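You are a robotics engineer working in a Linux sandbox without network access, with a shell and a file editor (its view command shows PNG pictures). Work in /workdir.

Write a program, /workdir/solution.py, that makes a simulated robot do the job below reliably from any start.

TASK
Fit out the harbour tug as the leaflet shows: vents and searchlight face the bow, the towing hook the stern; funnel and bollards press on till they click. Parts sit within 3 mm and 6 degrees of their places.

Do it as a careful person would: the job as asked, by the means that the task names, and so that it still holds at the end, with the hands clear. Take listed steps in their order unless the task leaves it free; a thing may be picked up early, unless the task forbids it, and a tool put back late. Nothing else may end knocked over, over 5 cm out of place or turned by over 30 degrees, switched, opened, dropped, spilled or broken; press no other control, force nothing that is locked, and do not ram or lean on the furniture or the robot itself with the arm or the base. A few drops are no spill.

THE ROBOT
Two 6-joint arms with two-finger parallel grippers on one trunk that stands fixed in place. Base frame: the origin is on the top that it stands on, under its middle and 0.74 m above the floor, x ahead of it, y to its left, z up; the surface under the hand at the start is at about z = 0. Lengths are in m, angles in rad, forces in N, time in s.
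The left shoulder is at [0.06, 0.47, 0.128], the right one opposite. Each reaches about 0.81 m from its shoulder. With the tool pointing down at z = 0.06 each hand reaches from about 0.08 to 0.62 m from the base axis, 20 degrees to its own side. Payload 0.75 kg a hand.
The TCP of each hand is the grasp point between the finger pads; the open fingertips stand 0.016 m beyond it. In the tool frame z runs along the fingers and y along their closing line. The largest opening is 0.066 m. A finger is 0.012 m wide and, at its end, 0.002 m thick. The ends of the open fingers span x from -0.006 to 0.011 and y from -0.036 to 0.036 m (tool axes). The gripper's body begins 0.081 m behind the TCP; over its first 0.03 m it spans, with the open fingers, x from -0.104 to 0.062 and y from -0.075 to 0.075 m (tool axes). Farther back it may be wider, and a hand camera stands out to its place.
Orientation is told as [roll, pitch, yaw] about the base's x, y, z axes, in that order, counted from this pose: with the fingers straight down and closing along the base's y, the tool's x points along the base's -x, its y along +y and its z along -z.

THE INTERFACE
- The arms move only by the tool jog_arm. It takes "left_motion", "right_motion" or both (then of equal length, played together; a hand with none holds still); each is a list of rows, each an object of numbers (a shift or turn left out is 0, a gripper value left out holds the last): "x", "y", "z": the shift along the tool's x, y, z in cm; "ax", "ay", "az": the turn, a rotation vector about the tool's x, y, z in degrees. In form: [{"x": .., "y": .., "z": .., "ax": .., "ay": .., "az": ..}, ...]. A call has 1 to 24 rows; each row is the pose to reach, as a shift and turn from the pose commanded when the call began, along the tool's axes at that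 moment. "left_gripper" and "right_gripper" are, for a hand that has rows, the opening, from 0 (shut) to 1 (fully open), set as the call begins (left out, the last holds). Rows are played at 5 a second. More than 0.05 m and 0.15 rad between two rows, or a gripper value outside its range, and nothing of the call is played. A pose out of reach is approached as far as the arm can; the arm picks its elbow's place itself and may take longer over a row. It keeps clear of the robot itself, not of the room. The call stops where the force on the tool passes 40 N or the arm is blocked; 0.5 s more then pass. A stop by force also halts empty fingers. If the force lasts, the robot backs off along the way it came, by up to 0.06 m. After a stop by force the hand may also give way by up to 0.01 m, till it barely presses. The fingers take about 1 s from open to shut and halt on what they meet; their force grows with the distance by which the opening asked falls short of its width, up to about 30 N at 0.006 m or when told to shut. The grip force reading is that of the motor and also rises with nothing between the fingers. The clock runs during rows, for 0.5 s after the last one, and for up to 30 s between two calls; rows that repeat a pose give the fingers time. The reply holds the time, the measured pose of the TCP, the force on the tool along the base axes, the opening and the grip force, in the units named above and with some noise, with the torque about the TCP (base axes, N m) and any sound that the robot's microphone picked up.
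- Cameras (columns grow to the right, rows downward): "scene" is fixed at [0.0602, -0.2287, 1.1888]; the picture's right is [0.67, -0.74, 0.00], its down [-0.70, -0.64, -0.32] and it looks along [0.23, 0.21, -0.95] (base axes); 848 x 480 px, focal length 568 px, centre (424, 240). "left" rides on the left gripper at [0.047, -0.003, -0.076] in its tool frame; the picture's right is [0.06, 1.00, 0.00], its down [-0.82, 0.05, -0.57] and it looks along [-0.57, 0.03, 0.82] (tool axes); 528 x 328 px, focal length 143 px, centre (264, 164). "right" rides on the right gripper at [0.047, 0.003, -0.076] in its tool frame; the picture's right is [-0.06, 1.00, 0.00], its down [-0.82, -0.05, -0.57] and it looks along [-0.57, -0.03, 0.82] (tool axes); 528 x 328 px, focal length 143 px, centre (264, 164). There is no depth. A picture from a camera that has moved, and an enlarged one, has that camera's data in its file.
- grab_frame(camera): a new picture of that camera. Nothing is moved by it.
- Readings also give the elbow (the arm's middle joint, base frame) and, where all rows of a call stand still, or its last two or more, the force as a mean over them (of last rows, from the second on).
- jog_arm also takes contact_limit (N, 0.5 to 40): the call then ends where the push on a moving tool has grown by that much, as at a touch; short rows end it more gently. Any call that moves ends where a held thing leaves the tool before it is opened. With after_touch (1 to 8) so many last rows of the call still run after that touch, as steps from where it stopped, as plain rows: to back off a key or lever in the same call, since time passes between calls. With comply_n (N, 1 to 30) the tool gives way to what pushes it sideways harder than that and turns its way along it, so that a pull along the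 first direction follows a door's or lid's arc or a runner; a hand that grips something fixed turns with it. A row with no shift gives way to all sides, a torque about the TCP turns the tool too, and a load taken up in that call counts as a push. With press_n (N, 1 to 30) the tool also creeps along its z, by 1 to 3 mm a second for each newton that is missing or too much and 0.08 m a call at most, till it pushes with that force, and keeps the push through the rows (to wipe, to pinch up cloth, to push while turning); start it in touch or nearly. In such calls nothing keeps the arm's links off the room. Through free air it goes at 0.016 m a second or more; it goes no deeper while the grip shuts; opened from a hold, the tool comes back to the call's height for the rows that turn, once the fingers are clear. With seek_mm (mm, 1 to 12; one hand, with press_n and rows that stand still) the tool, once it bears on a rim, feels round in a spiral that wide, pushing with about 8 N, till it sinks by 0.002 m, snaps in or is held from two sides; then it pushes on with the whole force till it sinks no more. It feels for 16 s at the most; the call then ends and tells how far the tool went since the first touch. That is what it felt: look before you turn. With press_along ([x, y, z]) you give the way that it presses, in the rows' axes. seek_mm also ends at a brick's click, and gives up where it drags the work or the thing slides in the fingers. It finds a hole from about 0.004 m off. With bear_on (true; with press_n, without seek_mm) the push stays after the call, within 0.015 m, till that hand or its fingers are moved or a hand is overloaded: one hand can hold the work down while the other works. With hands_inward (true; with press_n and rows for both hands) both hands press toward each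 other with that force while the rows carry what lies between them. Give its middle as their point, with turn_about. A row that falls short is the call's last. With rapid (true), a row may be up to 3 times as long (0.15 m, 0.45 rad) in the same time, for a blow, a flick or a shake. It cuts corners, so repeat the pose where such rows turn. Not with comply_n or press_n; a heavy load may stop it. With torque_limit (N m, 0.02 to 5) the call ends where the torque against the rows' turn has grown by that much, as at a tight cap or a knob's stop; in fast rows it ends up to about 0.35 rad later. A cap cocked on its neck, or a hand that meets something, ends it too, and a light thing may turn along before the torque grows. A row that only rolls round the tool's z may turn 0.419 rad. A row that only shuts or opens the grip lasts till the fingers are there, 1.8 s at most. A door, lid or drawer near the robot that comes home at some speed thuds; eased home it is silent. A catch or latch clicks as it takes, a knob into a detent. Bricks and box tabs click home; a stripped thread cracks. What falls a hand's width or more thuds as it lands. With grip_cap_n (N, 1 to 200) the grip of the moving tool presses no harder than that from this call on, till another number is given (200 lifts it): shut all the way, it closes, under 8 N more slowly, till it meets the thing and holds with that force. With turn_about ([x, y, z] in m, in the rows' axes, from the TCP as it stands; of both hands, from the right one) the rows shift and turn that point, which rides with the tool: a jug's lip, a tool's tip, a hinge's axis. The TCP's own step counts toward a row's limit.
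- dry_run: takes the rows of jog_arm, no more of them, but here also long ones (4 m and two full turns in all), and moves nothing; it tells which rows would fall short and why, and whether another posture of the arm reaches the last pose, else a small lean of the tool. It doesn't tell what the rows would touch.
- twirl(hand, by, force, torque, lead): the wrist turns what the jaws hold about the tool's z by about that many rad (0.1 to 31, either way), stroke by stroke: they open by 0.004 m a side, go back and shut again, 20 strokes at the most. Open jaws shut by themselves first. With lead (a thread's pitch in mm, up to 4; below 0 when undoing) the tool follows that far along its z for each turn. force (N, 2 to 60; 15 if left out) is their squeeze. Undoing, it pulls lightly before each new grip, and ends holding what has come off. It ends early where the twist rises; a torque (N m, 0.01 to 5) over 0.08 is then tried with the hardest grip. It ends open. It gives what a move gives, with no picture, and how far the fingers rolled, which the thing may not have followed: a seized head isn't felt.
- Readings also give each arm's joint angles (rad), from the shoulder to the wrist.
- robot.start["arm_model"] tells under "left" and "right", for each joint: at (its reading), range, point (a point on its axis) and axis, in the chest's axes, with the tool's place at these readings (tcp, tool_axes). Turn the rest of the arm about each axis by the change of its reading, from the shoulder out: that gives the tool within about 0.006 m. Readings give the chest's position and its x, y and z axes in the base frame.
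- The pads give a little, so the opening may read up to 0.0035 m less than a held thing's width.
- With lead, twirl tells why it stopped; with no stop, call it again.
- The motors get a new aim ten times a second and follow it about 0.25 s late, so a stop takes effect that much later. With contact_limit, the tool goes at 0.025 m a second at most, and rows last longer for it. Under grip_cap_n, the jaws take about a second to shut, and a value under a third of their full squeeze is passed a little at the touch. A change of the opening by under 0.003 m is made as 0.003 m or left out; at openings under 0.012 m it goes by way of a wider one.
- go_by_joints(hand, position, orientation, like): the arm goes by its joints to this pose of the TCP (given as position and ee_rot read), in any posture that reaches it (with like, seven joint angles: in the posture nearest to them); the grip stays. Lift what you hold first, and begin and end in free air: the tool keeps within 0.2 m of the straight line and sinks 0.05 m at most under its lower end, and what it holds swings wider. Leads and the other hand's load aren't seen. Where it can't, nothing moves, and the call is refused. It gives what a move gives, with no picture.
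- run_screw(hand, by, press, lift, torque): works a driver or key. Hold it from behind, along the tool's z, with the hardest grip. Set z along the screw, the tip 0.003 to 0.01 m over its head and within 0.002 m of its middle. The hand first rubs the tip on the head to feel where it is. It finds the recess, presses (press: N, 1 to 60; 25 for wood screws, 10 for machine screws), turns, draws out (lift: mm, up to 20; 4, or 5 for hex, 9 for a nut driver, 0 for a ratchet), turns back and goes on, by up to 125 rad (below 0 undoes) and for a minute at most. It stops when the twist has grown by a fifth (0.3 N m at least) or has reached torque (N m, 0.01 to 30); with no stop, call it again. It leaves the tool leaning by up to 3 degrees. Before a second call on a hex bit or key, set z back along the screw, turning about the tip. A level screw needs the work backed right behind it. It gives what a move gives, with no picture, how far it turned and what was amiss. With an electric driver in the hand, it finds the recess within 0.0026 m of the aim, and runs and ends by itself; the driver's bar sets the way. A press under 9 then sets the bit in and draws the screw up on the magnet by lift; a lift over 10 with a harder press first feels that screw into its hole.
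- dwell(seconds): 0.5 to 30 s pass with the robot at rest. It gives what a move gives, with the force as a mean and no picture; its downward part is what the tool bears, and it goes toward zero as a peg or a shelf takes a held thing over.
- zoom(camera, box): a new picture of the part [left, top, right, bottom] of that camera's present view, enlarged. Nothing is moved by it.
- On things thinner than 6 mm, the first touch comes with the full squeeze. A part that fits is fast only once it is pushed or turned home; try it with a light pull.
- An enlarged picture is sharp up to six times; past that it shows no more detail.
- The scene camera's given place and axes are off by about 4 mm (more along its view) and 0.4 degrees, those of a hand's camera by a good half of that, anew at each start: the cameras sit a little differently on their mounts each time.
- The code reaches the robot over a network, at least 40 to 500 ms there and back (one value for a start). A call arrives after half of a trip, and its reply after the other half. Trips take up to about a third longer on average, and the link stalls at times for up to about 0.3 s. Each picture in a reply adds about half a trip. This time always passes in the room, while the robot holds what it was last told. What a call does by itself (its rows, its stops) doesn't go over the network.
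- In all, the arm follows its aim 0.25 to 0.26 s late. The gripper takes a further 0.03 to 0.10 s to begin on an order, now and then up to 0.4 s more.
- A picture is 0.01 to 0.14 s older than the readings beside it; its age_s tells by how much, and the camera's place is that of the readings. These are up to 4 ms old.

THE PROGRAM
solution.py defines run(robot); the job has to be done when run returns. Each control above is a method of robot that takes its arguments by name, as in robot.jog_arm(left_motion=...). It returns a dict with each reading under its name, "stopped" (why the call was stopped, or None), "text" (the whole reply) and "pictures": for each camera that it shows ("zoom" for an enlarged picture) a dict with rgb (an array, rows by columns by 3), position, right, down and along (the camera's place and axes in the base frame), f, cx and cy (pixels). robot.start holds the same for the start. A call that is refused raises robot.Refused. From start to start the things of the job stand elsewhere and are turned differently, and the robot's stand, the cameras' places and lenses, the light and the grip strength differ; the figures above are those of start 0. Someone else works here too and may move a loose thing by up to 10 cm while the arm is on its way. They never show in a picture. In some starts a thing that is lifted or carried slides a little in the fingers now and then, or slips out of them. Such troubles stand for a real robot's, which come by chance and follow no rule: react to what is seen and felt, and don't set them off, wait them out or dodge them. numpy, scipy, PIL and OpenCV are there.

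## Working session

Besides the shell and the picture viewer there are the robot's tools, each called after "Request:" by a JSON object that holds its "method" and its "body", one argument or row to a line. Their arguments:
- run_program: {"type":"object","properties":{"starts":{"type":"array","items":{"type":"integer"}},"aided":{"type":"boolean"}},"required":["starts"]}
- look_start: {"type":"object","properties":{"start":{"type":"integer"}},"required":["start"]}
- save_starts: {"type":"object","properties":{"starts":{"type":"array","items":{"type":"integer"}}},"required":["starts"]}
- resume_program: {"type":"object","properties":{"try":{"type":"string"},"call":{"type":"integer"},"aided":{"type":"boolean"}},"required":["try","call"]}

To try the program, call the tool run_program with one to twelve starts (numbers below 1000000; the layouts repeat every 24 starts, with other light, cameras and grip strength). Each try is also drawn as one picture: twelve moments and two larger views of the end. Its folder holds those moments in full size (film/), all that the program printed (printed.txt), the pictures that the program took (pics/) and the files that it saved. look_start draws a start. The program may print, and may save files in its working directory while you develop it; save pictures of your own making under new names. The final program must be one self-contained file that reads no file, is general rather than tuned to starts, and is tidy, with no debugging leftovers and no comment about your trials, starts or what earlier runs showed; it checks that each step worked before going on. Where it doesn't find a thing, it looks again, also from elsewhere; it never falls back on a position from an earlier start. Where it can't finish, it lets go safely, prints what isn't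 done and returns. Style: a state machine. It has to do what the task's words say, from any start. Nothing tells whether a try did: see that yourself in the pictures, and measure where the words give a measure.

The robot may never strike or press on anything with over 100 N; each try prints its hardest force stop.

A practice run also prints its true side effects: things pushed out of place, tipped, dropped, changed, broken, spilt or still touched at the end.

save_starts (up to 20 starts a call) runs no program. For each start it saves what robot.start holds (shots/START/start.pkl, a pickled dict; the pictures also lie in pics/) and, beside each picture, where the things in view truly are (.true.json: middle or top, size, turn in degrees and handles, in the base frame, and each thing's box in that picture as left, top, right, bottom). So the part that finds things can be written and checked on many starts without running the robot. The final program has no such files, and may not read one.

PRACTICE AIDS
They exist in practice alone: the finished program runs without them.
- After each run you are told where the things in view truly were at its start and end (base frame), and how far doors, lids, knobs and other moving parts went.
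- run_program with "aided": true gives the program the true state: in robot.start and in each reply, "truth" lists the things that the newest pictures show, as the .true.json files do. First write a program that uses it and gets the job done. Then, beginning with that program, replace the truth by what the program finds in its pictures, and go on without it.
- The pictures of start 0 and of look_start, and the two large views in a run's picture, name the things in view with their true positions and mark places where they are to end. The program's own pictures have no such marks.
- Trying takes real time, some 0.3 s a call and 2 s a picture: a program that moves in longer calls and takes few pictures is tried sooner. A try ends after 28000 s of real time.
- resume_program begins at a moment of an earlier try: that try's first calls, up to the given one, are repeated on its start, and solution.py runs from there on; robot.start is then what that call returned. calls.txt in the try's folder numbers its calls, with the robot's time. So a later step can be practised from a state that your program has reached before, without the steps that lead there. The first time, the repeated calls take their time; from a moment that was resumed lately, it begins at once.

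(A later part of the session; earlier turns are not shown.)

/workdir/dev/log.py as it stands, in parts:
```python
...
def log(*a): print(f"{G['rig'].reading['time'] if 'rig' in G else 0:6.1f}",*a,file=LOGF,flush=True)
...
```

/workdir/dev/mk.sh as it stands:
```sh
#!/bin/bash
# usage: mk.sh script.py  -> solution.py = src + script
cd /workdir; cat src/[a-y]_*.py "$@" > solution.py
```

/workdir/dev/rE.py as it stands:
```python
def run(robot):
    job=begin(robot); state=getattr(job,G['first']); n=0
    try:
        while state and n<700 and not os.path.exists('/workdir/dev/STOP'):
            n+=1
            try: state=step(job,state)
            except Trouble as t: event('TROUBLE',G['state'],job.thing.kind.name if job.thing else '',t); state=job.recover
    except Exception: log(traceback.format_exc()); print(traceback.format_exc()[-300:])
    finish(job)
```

Request:
{"method": "run_program", "body": {
  "starts": [3037,3061,3085,3109,3133,3157]
}}

```text
start 3037: the program ran to its end; ended at 439 s after 336 calls; force stops 0; side effects: none; picture: runs/049_start3037/film.png
truly, at the start (base frame, m): ballast weight middle [0.036, -0.264, 0.011], turned 150.0 degrees; drive motor middle [0.228, 0.075, 0.014], turned 138.0 degrees; battery pack middle [0.49, -0.204, 0.013], turned -177.0 degrees; radio receiver middle [0.274, -0.529, 0.011], turned 19.0 degrees; engine casing middle [0.125, 0.115, 0.023], turned 74.0 degrees; cowl vent middle [0.32, 0.263, 0.021], turned -172.0 degrees; cowl vent middle [0.171, -0.15, 0.021], turned 101.0 degrees; deckhouse middle [0.426, -0.503, 0.025], turned 112.0 degrees; wheelhouse middle [0.049, -0.166, 0.02], turned 93.0 degrees; wheelhouse roof middle [0.522, -0.285, 0.01], turned -169.0 degrees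; tug searchlight middle [0.191, -0.214, 0.013], turned 15.0 degrees; mast middle [0.534, -0.407, 0.065], turned -162.0 degrees; anchor winch middle [0.178, -0.387, 0.015], turned -17.0 degrees; towing post middle [0.518, 0.095, 0.014], turned -146.0 degrees; lifeboat middle [0.478, 0.041, 0.013], turned -5.0 degrees; funnel middle [0.288, 0.008, 0.016], turned -101.0 degrees
truly, at the end (base frame, m): battery pack middle [0.37, -0.172, 0.077], turned 90.0 degrees; radio receiver middle [0.37, -0.214, 0.075], turned 90.0 degrees; engine casing middle [0.37, -0.092, 0.087], turned -90.0 degrees; cowl vent middle [0.32, 0.263, 0.021], turned -172.0 degrees; cowl vent middle [0.171, -0.15, 0.021], turned 101.0 degrees; deckhouse middle [0.426, -0.503, 0.025], turned 112.0 degrees; wheelhouse middle [0.049, -0.166, 0.02], turned 93.0 degrees; wheelhouse roof middle [0.522, -0.285, 0.01], turned -169.0 degrees; tug searchlight middle [0.191, -0.214, 0.013], turned 15.0 degrees; mast middle [0.534, -0.407, 0.065], turned -162.0 degrees; anchor winch middle [0.178, -0.387, 0.015], turned -17.0 degrees; towing post middle [0.264, 0.158, 0.014], turned -1.0 degrees; lifeboat middle [0.444, 0.264, 0.013], turned 1.0 degrees; funnel middle [0.288, 0.008, 0.016], turned -101.0 degrees; deck bollard middle [0.23, -0.16, 0.008], turned 4.0 degrees; deck bollard middle [0.2, -0.001, 0.008], turned -13.0 degrees
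fitted 5 time 439.2 real 496 cpu 53

start 3061: the program ran to its end; ended at 398 s after 345 calls; force stops 0; side effects: none; picture: runs/049_start3061/film.png
truly, at the start (base frame, m): ballast weight middle [0.036, -0.264, 0.011], turned 150.0 degrees; drive motor middle [0.228, 0.075, 0.014], turned 138.0 degrees; battery pack middle [0.49, -0.204, 0.013], turned -177.0 degrees; radio receiver middle [0.274, -0.529, 0.011], turned 19.0 degrees; engine casing middle [0.125, 0.115, 0.023], turned 74.0 degrees; cowl vent middle [0.32, 0.263, 0.021], turned -172.0 degrees; cowl vent middle [0.171, -0.15, 0.021], turned 101.0 degrees; deckhouse middle [0.426, -0.503, 0.025], turned 112.0 degrees; wheelhouse middle [0.049, -0.166, 0.02], turned 93.0 degrees; wheelhouse roof middle [0.522, -0.285, 0.01], turned -169.0 degrees; tug searchlight middle [0.191, -0.214, 0.013], turned 15.0 degrees; mast middle [0.534, -0.407, 0.065], turned -162.0 degrees; anchor winch middle [0.178, -0.387, 0.015], turned -17.0 degrees; towing post middle [0.518, 0.095, 0.014], turned -146.0 degrees; lifeboat middle [0.478, 0.041, 0.013], turned -5.0 degrees; funnel middle [0.288, 0.008, 0.016], turned -101.0 degrees
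truly, at the end (base frame, m): ballast weight middle [0.37, -0.113, 0.075], turned -90.0 degrees; drive motor middle [0.37, -0.071, 0.078], turned -90.0 degrees; battery pack middle [0.37, -0.172, 0.077], turned -90.0 degrees; radio receiver middle [0.37, -0.214, 0.075], turned 90.0 degrees; engine casing middle [0.37, -0.092, 0.087], turned -90.0 degrees; cowl vent middle [0.32, 0.263, 0.021], turned -172.0 degrees; cowl vent middle [0.171, -0.15, 0.021], turned 101.0 degrees; deckhouse middle [0.426, -0.503, 0.025], turned 112.0 degrees; wheelhouse middle [0.049, -0.166, 0.02], turned 93.0 degrees; wheelhouse roof middle [0.522, -0.285, 0.01], turned -169.0 degrees; tug searchlight middle [0.191, -0.214, 0.013], turned 15.0 degrees; mast middle [0.534, -0.407, 0.065], turned -162.0 degrees; anchor winch middle [0.178, -0.387, 0.015], turned -17.0 degrees; towing post middle [0.518, 0.095, 0.014], turned -146.0 degrees; lifeboat middle [0.445, 0.261, 0.013], turned 1.0 degrees; funnel middle [0.288, 0.008, 0.016], turned -101.0 degrees
fitted 5 time 398.4 real 462 cpu 56

start 3085: the program ran to its end; ended at 425 s after 344 calls; force stops 0; side effects: none; picture: runs/049_start3085/film.png
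truly, at the start (base frame, m): ballast weight middle [0.036, -0.264, 0.011], turned 150.0 degrees; drive motor middle [0.228, 0.075, 0.014], turned 138.0 degrees; battery pack middle [0.49, -0.204, 0.013], turned -177.0 degrees; radio receiver middle [0.274, -0.529, 0.011], turned 19.0 degrees; engine casing middle [0.125, 0.115, 0.023], turned 74.0 degrees; cowl vent middle [0.32, 0.263, 0.021], turned -172.0 degrees; cowl vent middle [0.171, -0.15, 0.021], turned 101.0 degrees; deckhouse middle [0.426, -0.503, 0.025], turned 112.0 degrees; wheelhouse middle [0.049, -0.166, 0.02], turned 93.0 degrees; wheelhouse roof middle [0.522, -0.285, 0.01], turned -169.0 degrees; tug searchlight middle [0.191, -0.214, 0.013], turned 15.0 degrees; mast middle [0.534, -0.407, 0.065], turned -162.0 degrees; anchor winch middle [0.178, -0.387, 0.015], turned -17.0 degrees; towing post middle [0.518, 0.095, 0.014], turned -146.0 degrees; lifeboat middle [0.478, 0.041, 0.013], turned -5.0 degrees; funnel middle [0.288, 0.008, 0.016], turned -101.0 degrees
truly, at the end (base frame, m): drive motor middle [0.37, -0.07, 0.078], turned 90.0 degrees; battery pack middle [0.37, -0.171, 0.077], turned -90.0 degrees; radio receiver middle [0.37, -0.214, 0.075], turned -90.0 degrees; engine casing middle [0.369, -0.092, 0.087], turned -90.0 degrees; cowl vent middle [0.32, 0.263, 0.021], turned -172.0 degrees; cowl vent middle [0.171, -0.15, 0.021], turned 101.0 degrees; deckhouse middle [0.426, -0.503, 0.025], turned 112.0 degrees; wheelhouse middle [0.049, -0.166, 0.02], turned 93.0 degrees; wheelhouse roof middle [0.522, -0.285, 0.01], turned -169.0 degrees; mast middle [0.534, -0.407, 0.065], turned -162.0 degrees; anchor winch middle [0.178, -0.387, 0.015], turned -17.0 degrees;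 towing post middle [0.264, 0.159, 0.014], turned -1.0 degrees; lifeboat middle [0.443, 0.261, 0.013], turned 0.0 degrees; funnel middle [0.288, 0.008, 0.016], turned -101.0 degrees; deck bollard middle [0.23, -0.16, 0.008], turned 4.0 degrees; deck bollard middle [0.2, -0.001, 0.008], turned -13.0 degrees
fitted 5 time 425.1 real 485 cpu 59

start 3109: the program ran to its end; ended at 405 s after 312 calls; force stops 0; side effects: none; picture: runs/049_start3109/film.png
truly, at the start (base frame, m): ballast weight middle [0.036, -0.264, 0.011], turned 150.0 degrees; drive motor middle [0.228, 0.075, 0.014], turned 138.0 degrees; battery pack middle [0.49, -0.204, 0.013], turned -177.0 degrees; radio receiver middle [0.273, -0.529, 0.011], turned 19.0 degrees; engine casing middle [0.125, 0.115, 0.023], turned 74.0 degrees; cowl vent middle [0.32, 0.263, 0.021], turned -172.0 degrees; cowl vent middle [0.171, -0.15, 0.021], turned 101.0 degrees; deckhouse middle [0.426, -0.503, 0.025], turned 112.0 degrees; wheelhouse middle [0.049, -0.166, 0.02], turned 93.0 degrees; wheelhouse roof middle [0.522, -0.285, 0.01], turned -169.0 degrees; tug searchlight middle [0.191, -0.215, 0.013], turned 15.0 degrees; mast middle [0.534, -0.407, 0.065], turned -162.0 degrees; anchor winch middle [0.178, -0.387, 0.015], turned -17.0 degrees; towing post middle [0.518, 0.095, 0.014], turned -146.0 degrees; lifeboat middle [0.478, 0.041, 0.013], turned -5.0 degrees; funnel middle [0.288, 0.008, 0.016], turned -101.0 degrees
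truly, at the end (base frame, m): drive motor middle [0.37, -0.07, 0.078], turned -90.0 degrees; battery pack middle [0.37, -0.172, 0.077], turned 90.0 degrees; radio receiver middle [0.37, -0.213, 0.075], turned -90.0 degrees; engine casing middle [0.37, -0.091, 0.087], turned -90.0 degrees; cowl vent middle [0.32, 0.263, 0.021], turned -172.0 degrees; cowl vent middle [0.171, -0.15, 0.021], turned 101.0 degrees; deckhouse middle [0.426, -0.503, 0.025], turned 112.0 degrees; wheelhouse middle [0.049, -0.166, 0.02], turned 93.0 degrees; wheelhouse roof middle [0.522, -0.285, 0.01], turned -169.0 degrees; tug searchlight middle [0.191, -0.215, 0.013], turned 15.0 degrees; mast middle [0.534, -0.407, 0.065], turned -162.0 degrees; anchor winch middle [0.178, -0.387, 0.015], turned -17.0 degrees; towing post middle [0.518, 0.095, 0.014], turned -146.0 degrees; lifeboat middle [0.446, 0.259, 0.013], turned 0.0 degrees; funnel middle [0.288, 0.008, 0.016], turned -101.0 degrees; deck bollard middle [0.23, -0.16, 0.008], turned 4.0 degrees
fitted 5 time 405.1 real 457 cpu 54

start 3133: the program ran to its end; ended at 443 s after 360 calls; force stops 0; side effects: none; picture: runs/049_start3133/film.png
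truly, at the start (base frame, m): ballast weight middle [0.036, -0.264, 0.011], turned 150.0 degrees; drive motor middle [0.228, 0.075, 0.014], turned 138.0 degrees; battery pack middle [0.49, -0.204, 0.013], turned -177.0 degrees; radio receiver middle [0.273, -0.529, 0.011], turned 19.0 degrees; engine casing middle [0.125, 0.115, 0.023], turned 74.0 degrees; cowl vent middle [0.32, 0.263, 0.021], turned -172.0 degrees; cowl vent middle [0.171, -0.15, 0.021], turned 101.0 degrees; deckhouse middle [0.426, -0.503, 0.025], turned 112.0 degrees; wheelhouse middle [0.049, -0.166, 0.02], turned 93.0 degrees; wheelhouse roof middle [0.522, -0.285, 0.01], turned -169.0 degrees; tug searchlight middle [0.191, -0.215, 0.013], turned 15.0 degrees; mast middle [0.534, -0.407, 0.065], turned -162.0 degrees; anchor winch middle [0.178, -0.387, 0.015], turned -17.0 degrees; towing post middle [0.518, 0.095, 0.014], turned -146.0 degrees; lifeboat middle [0.478, 0.041, 0.013], turned -5.0 degrees; funnel middle [0.288, 0.008, 0.016], turned -101.0 degrees
truly, at the end (base frame, m): drive motor middle [0.37, -0.07, 0.078], turned -90.0 degrees; battery pack middle [0.37, -0.172, 0.077], turned -90.0 degrees; radio receiver middle [0.37, -0.214, 0.075], turned 91.0 degrees; engine casing middle [0.37, -0.092, 0.087], turned -90.0 degrees; cowl vent middle [0.32, 0.263, 0.021], turned -172.0 degrees; cowl vent middle [0.171, -0.15, 0.021], turned 101.0 degrees; deckhouse middle [0.426, -0.503, 0.025], turned 112.0 degrees; wheelhouse middle [0.049, -0.166, 0.02], turned 93.0 degrees; wheelhouse roof middle [0.522, -0.285, 0.01], turned -169.0 degrees; tug searchlight middle [0.191, -0.215, 0.013], turned 15.0 degrees; mast middle [0.534, -0.407, 0.065], turned -162.0 degrees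; anchor winch middle [0.178, -0.387, 0.015], turned -17.0 degrees; towing post middle [0.483, 0.382, 0.014], turned 120.0 degrees; lifeboat middle [0.446, 0.262, 0.013], turned 0.0 degrees; funnel middle [0.288, 0.008, 0.016], turned -101.0 degrees; deck bollard middle [0.23, -0.16, 0.008], turned 4.0 degrees
fitted 5 time 442.5 real 504 cpu 58

start 3157: the program ran to its end; ended at 422 s after 355 calls; force stops 0; side effects: none; picture: runs/049_start3157/film.png
truly, at the start (base frame, m): ballast weight middle [0.036, -0.264, 0.011], turned 150.0 degrees; drive motor middle [0.228, 0.075, 0.014], turned 138.0 degrees; battery pack middle [0.49, -0.204, 0.013], turned -177.0 degrees; radio receiver middle [0.273, -0.529, 0.011], turned 19.0 degrees; engine casing middle [0.125, 0.115, 0.023], turned 74.0 degrees; cowl vent middle [0.32, 0.263, 0.021], turned -172.0 degrees; cowl vent middle [0.171, -0.15, 0.021], turned 101.0 degrees; deckhouse middle [0.426, -0.503, 0.025], turned 112.0 degrees; wheelhouse middle [0.049, -0.166, 0.02], turned 93.0 degrees; wheelhouse roof middle [0.522, -0.285, 0.01], turned -169.0 degrees; tug searchlight middle [0.191, -0.215, 0.013], turned 15.0 degrees; mast middle [0.534, -0.407, 0.065], turned -162.0 degrees; anchor winch middle [0.178, -0.387, 0.015], turned -17.0 degrees; towing post middle [0.518, 0.095, 0.014], turned -146.0 degrees; lifeboat middle [0.478, 0.041, 0.013], turned -5.0 degrees; funnel middle [0.288, 0.008, 0.016], turned -101.0 degrees
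truly, at the end (base frame, m): ballast weight middle [0.37, -0.113, 0.075], turned -90.0 degrees; battery pack middle [0.37, -0.171, 0.077], turned 90.0 degrees; radio receiver middle [0.37, -0.213, 0.075], turned 90.0 degrees; engine casing middle [0.37, -0.092, 0.087], turned -90.0 degrees; cowl vent middle [0.32, 0.263, 0.021], turned -172.0 degrees; cowl vent middle [0.171, -0.15, 0.021], turned 101.0 degrees; deckhouse middle [0.426, -0.503, 0.025], turned 112.0 degrees; wheelhouse middle [0.049, -0.166, 0.02], turned 93.0 degrees; wheelhouse roof middle [0.522, -0.285, 0.01], turned -169.0 degrees; tug searchlight middle [0.191, -0.215, 0.013], turned 15.0 degrees; mast middle [0.534, -0.407, 0.065], turned -162.0 degrees; anchor winch middle [0.178, -0.387, 0.015], turned -17.0 degrees; towing post middle [0.518, 0.095, 0.014], turned -146.0 degrees; lifeboat middle [0.442, 0.261, 0.013], turned -180.0 degrees; funnel middle [0.288, 0.008, 0.016], turned -101.0 degrees; deck bollard middle [0.23, -0.16, 0.008], turned 4.0 degrees
fitted 5 time 421.8 real 503 cpu 91
```

```bash
cd /workdir && for r in runs/049_*; do echo; echo $r; grep -E "approach|confirm bollard|grasp.*boll|found bollard|survey|EVENT" $r/log.txt | grep -v -E "approach.*(motor|ballast|battery|receiver)" | awk '$1>200' | cut -c1-130; done
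```

```text
runs/049_start3037
 248.3 EVENT    #109 seated False radio receiver sup0.74 n273 tint0.29 sh1.00 s56 [-0.4 -2.2  1.5 -8.4  0.3 -0.8] v [-340.]
 251.8 EVENT    #111 seated False radio receiver sup0.83 n280 tint0.53 sh1.00 s117 [-0.1 -1.8  1.1 -7.4  0.2 -1.1] v [-438.]
 254.4 EVENT    #113 seated False radio receiver sup0.88 n197 tint0.78 sh1.00 s112 [ 0.3 -2.   1.6 -6.2 -0.9 -0.9] v [-503.]
 254.4 EVENT mend radio receiver
 285.8 approach @245 lifeboat left w25 [11d o14 c1.9 sk8|8d o14 c0.1] stage [482.  42.  14.]
 328.7    #127 found bollard [456. -31.   7.] up-0.0 sh1.00 True
 328.7 approach @268 towing post left w14 [22d o14 c1.6 sk0|22d o14 c0.5] stage [524.  94.  15.]
 365.4 approach @288 bollard left w12 [50d o12 c15.1 side sk21|38d o15 c1.3] stage [456. -31.   7.]
 371.9    #132 confirm bollard sup0.74 n134 tint0.32 sh1.00 s42 [ 0.3 -1.7  1.8 -0.  -0.  -0.5]
 381.7    grasp True bollard w 13.2 of 12.0
 395.7 approach @307 engine casing right w58 [7d o8 c0.7 sk0|8d o8 c0.2] seat [129. 119.  24.]

runs/049_start3061
 287.7 approach @277 lifeboat left w25 [8d o14 c2.2 sk0|8d o14 c0.1] stage [484.  44.  14.]
 326.6 approach @296 bollard left w12 [51d o12 c13.8 sk21|38d o14 c1.3] stage [453. -31.   7.]
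 331.7    #183 confirm bollard sup0.64 n130 tint0.32 sh1.00 s33 [ 1.6 -3.3  0.5  0.2 -0.1  0.7]
 331.7 approach @298 bollard left w12 [50d o12 c12.0 side sk21|38d o14 c1.3] stage [454. -34.   8.]
 333.2    #184 confirm bollard sup0.70 n133 tint0.30 sh1.00 s37 [-0.6  0.5  0.1  0.1 -0.  -0. ]
 342.2    grasp True bollard w 13.3 of 12.0
 356.1 approach @317 engine casing right w58 [7d o8 c0.7 sk0|8d o8 c0.2] seat [127. 119.  23.]

runs/049_start3085
 284.4 approach @264 lifeboat left w25 [8d o14 c1.9 sk0|8d o14 c0.1] stage [486.  45.  14.]
 324.3 approach @283 towing post left w14 [23d o14 c2.2 sk0|22d o14 c0.5] stage [524.  93.  16.]
 359.1 approach @303 bollard left w12 [51d o12 c15.2 side sk21|38d o15 c1.3] stage [453. -31.   7.]
 364.6    #166 confirm bollard sup0.77 n129 tint0.30 sh1.00 s43 [ 3.1 -3.9  1.   0.2 -0.1  1.1]
 373.8    grasp True bollard w 13.3 of 12.0
 388.2 approach @322 engine casing right w58 [15d o8 c0.6 sk0|15d o8 c0.3] seat [131. 120.  23.]

runs/049_start3109
 278.1 approach @246 lifeboat left w25 [8d o14 c2.0 sk0|8d o14 c0.1] stage [483.  43.  14.]
 330.6    #158 found bollard [455. -31.   8.] up-0.0 sh1.00 True
 330.6 approach @271 bollard left w12 [50d o12 c13.5 sk21|38d o14 c1.3] stage [455. -31.   8.]
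 343.2    #159 confirm bollard sup0.62 n132 tint0.31 sh1.00 s29 [ 0.1 -3.2  1.5  0.3 -0.1  0.7]
 353.0    grasp True bollard w 13.3 of 12.0
 366.7 approach @290 engine casing right w58 [7d o8 c0.6 sk0|8d o8 c0.2] seat [129. 118.  23.]

runs/049_start3133
 295.0 approach @275 lifeboat left w25 [7d o14 c1.9 sk0|8d o14 c0.1] stage [482.  44.  14.]
 337.1 approach @296 towing post left w14 [22d o14 c1.8 sk0|22d o14 c0.5] stage [522.  93.  15.]
 367.9 approach @314 bollard left w12 [51d o12 c16.3 side sk21|38d o15 c1.3] stage [451. -31.   7.]
 374.3    #177 confirm bollard sup0.75 n127 tint0.39 sh1.00 s48 [ 2.  -3.6  1.5  0.1 -0.1 -0.3]
 384.2    grasp True bollard w 13.2 of 12.0
 400.2 approach @334 engine casing right w58 [7d o8 c0.8 sk0|8d o8 c0.2] seat [127. 119.  23.]

runs/049_start3157
 225.4 approach @242 lifeboat left w25 [8d o14 c2.1 sk0|8d o14 c0.1] stage [484.  43.  14.]
 273.4    #154 found bollard [455. -32.   8.] up-0.0 sh1.00 True
 273.4 approach @266 bollard left w12 [51d o12 c13.8 sk21|38d o15 c1.3] stage [455. -32.   8.]
 286.0    #155 confirm bollard sup0.65 n131 tint0.30 sh1.00 s31 [ 0.5 -2.5  0.3  0.2 -0.1  0.9]
 295.5    grasp True bollard w 12.9 of 12.0
 298.9 EVENT TROUBLE carry bollard stopped in row 4 (left hand): the held thing left the tool; the commanded pose is now the measu
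 300.4 EVENT find_dropped bollard
 306.8 EVENT look_about bollard
 334.7 survey @296
 339.1    #169 found bollard [514.  13.   7.] up-0.0 sh1.00 False
 339.1    #174 found bollard [207.   1.   7.] up-0.0 sh1.00 False
 355.1    #177 found bollard [ 403. -360.    7.] up-0.0 sh1.00 True
 370.8    #187 found bollard [207.  -1.   7.] up-0.0 sh1.00 True
 381.9    #189 found bollard [513.  13.   7.] up0.0 sh1.00 True
 381.9 approach @331 engine casing right w58 [7d o8 c0.8 sk0|8d o8 c0.2] seat [131. 118.  23.]
```

```bash
cd /workdir && cp -r src /tmp/src_049 && cat > /tmp/s2.py <<'E'
import glob,re,collections
R=collections.defaultdict(list); N=collections.Counter()
for f in sorted(glob.glob('/workdir/runs/0[234]*/log.txt')):
    run=f.split('/')[3]
    if int(run[:3])<29 or int(run[:3])>47: continue
    lay=int(run.split('start')[1])%24; last=None; N[lay]+=1
    for l in open(f):
        m=re.search(r'approach @\d+ (.*?) (left|right) w(\d+) \[(\d+)d o\d+ c([\d.]+).*? sk(\d+)\|.*\[(.*)\]',l)
        if m: last=m
        g=re.search(r'grasp (True|False)',l)
        if 'EVENT shove' in l: R[lay].append(run[:3]+' SHOVE '+l.split('shove')[1].strip())
        if g and last:
            if float(last[5])>8.5 or g[1]=='False': R[lay].append(f"{run[:3]} {g[1][0]} {last[1].split()[-1]} w{last[3]} c{last[5]} sk{last[6]} {' '.join(last[7].replace('.','').split()[:2])}")
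            last=None
for k in sorted(R): print(k,N[k],'; '.join(R[k]))
E
python3 /tmp/s2.py | cut -c1-700
```

```text
6 4 034 F post w14 c1.8 sk0 237 -125; 034 T post w14 c9.0 sk24 236 -125; 035 F post w14 c1.8 sk0 237 -126; 035 T post w14 c9.8 sk24 236 -124; 036 SHOVE bollard; 036 SHOVE wheelhouse
9 4 030 F bollard w12 c10.7 sk16 464 30; 030 F bollard w22 c8.9 sk21 467 29; 034 T bollard w12 c9.9 sk16 465 31; 035 F bollard w22 c15.6 sk21 443 -26; 036 SHOVE bollard; 036 SHOVE cowl vent
12 2 029 T motor w21 c9.6 sk32 467 -0
13 4 029 T bollard w12 c14.0 sk21 455 -32; 031 F lifeboat w25 c2.1 sk0 484 45; 031 T bollard w12 c13.3 sk21 454 -30; 036 SHOVE battery pack; 036 SHOVE battery pack; 047 SHOVE bollard
14 6 029 F bollard w12 c12.6 sk21 460 18; 029 T bollard w12 c10.9 sk16 461 16; 031 T bollard w12 c12.9 sk21 460 18; 036 SHOVE bollard; 036 SHOVE funnel; 047 T bollard w12 c12.6 sk21 460 19
17 2 029 F deckhouse w58 c0.0 sk0 472 -351
21 2 031 F casing w58 c0.0 sk0 331 340
22 3 030 T bollard w22 c9.7 sk14 467 -42; 034 T bollard w12 c11.4 sk16 467 -40
23 3 034 T vent w9 c8.8 sk28 280 93; 036 SHOVE towing post; 036 SHOVE towing post
```

```bash
cd /workdir && dev/mk.sh dev/log.py dev/rE.py && df -h /workdir | tail -1
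```

```text
/dev/vda        252G   19G   63G  23% /
```

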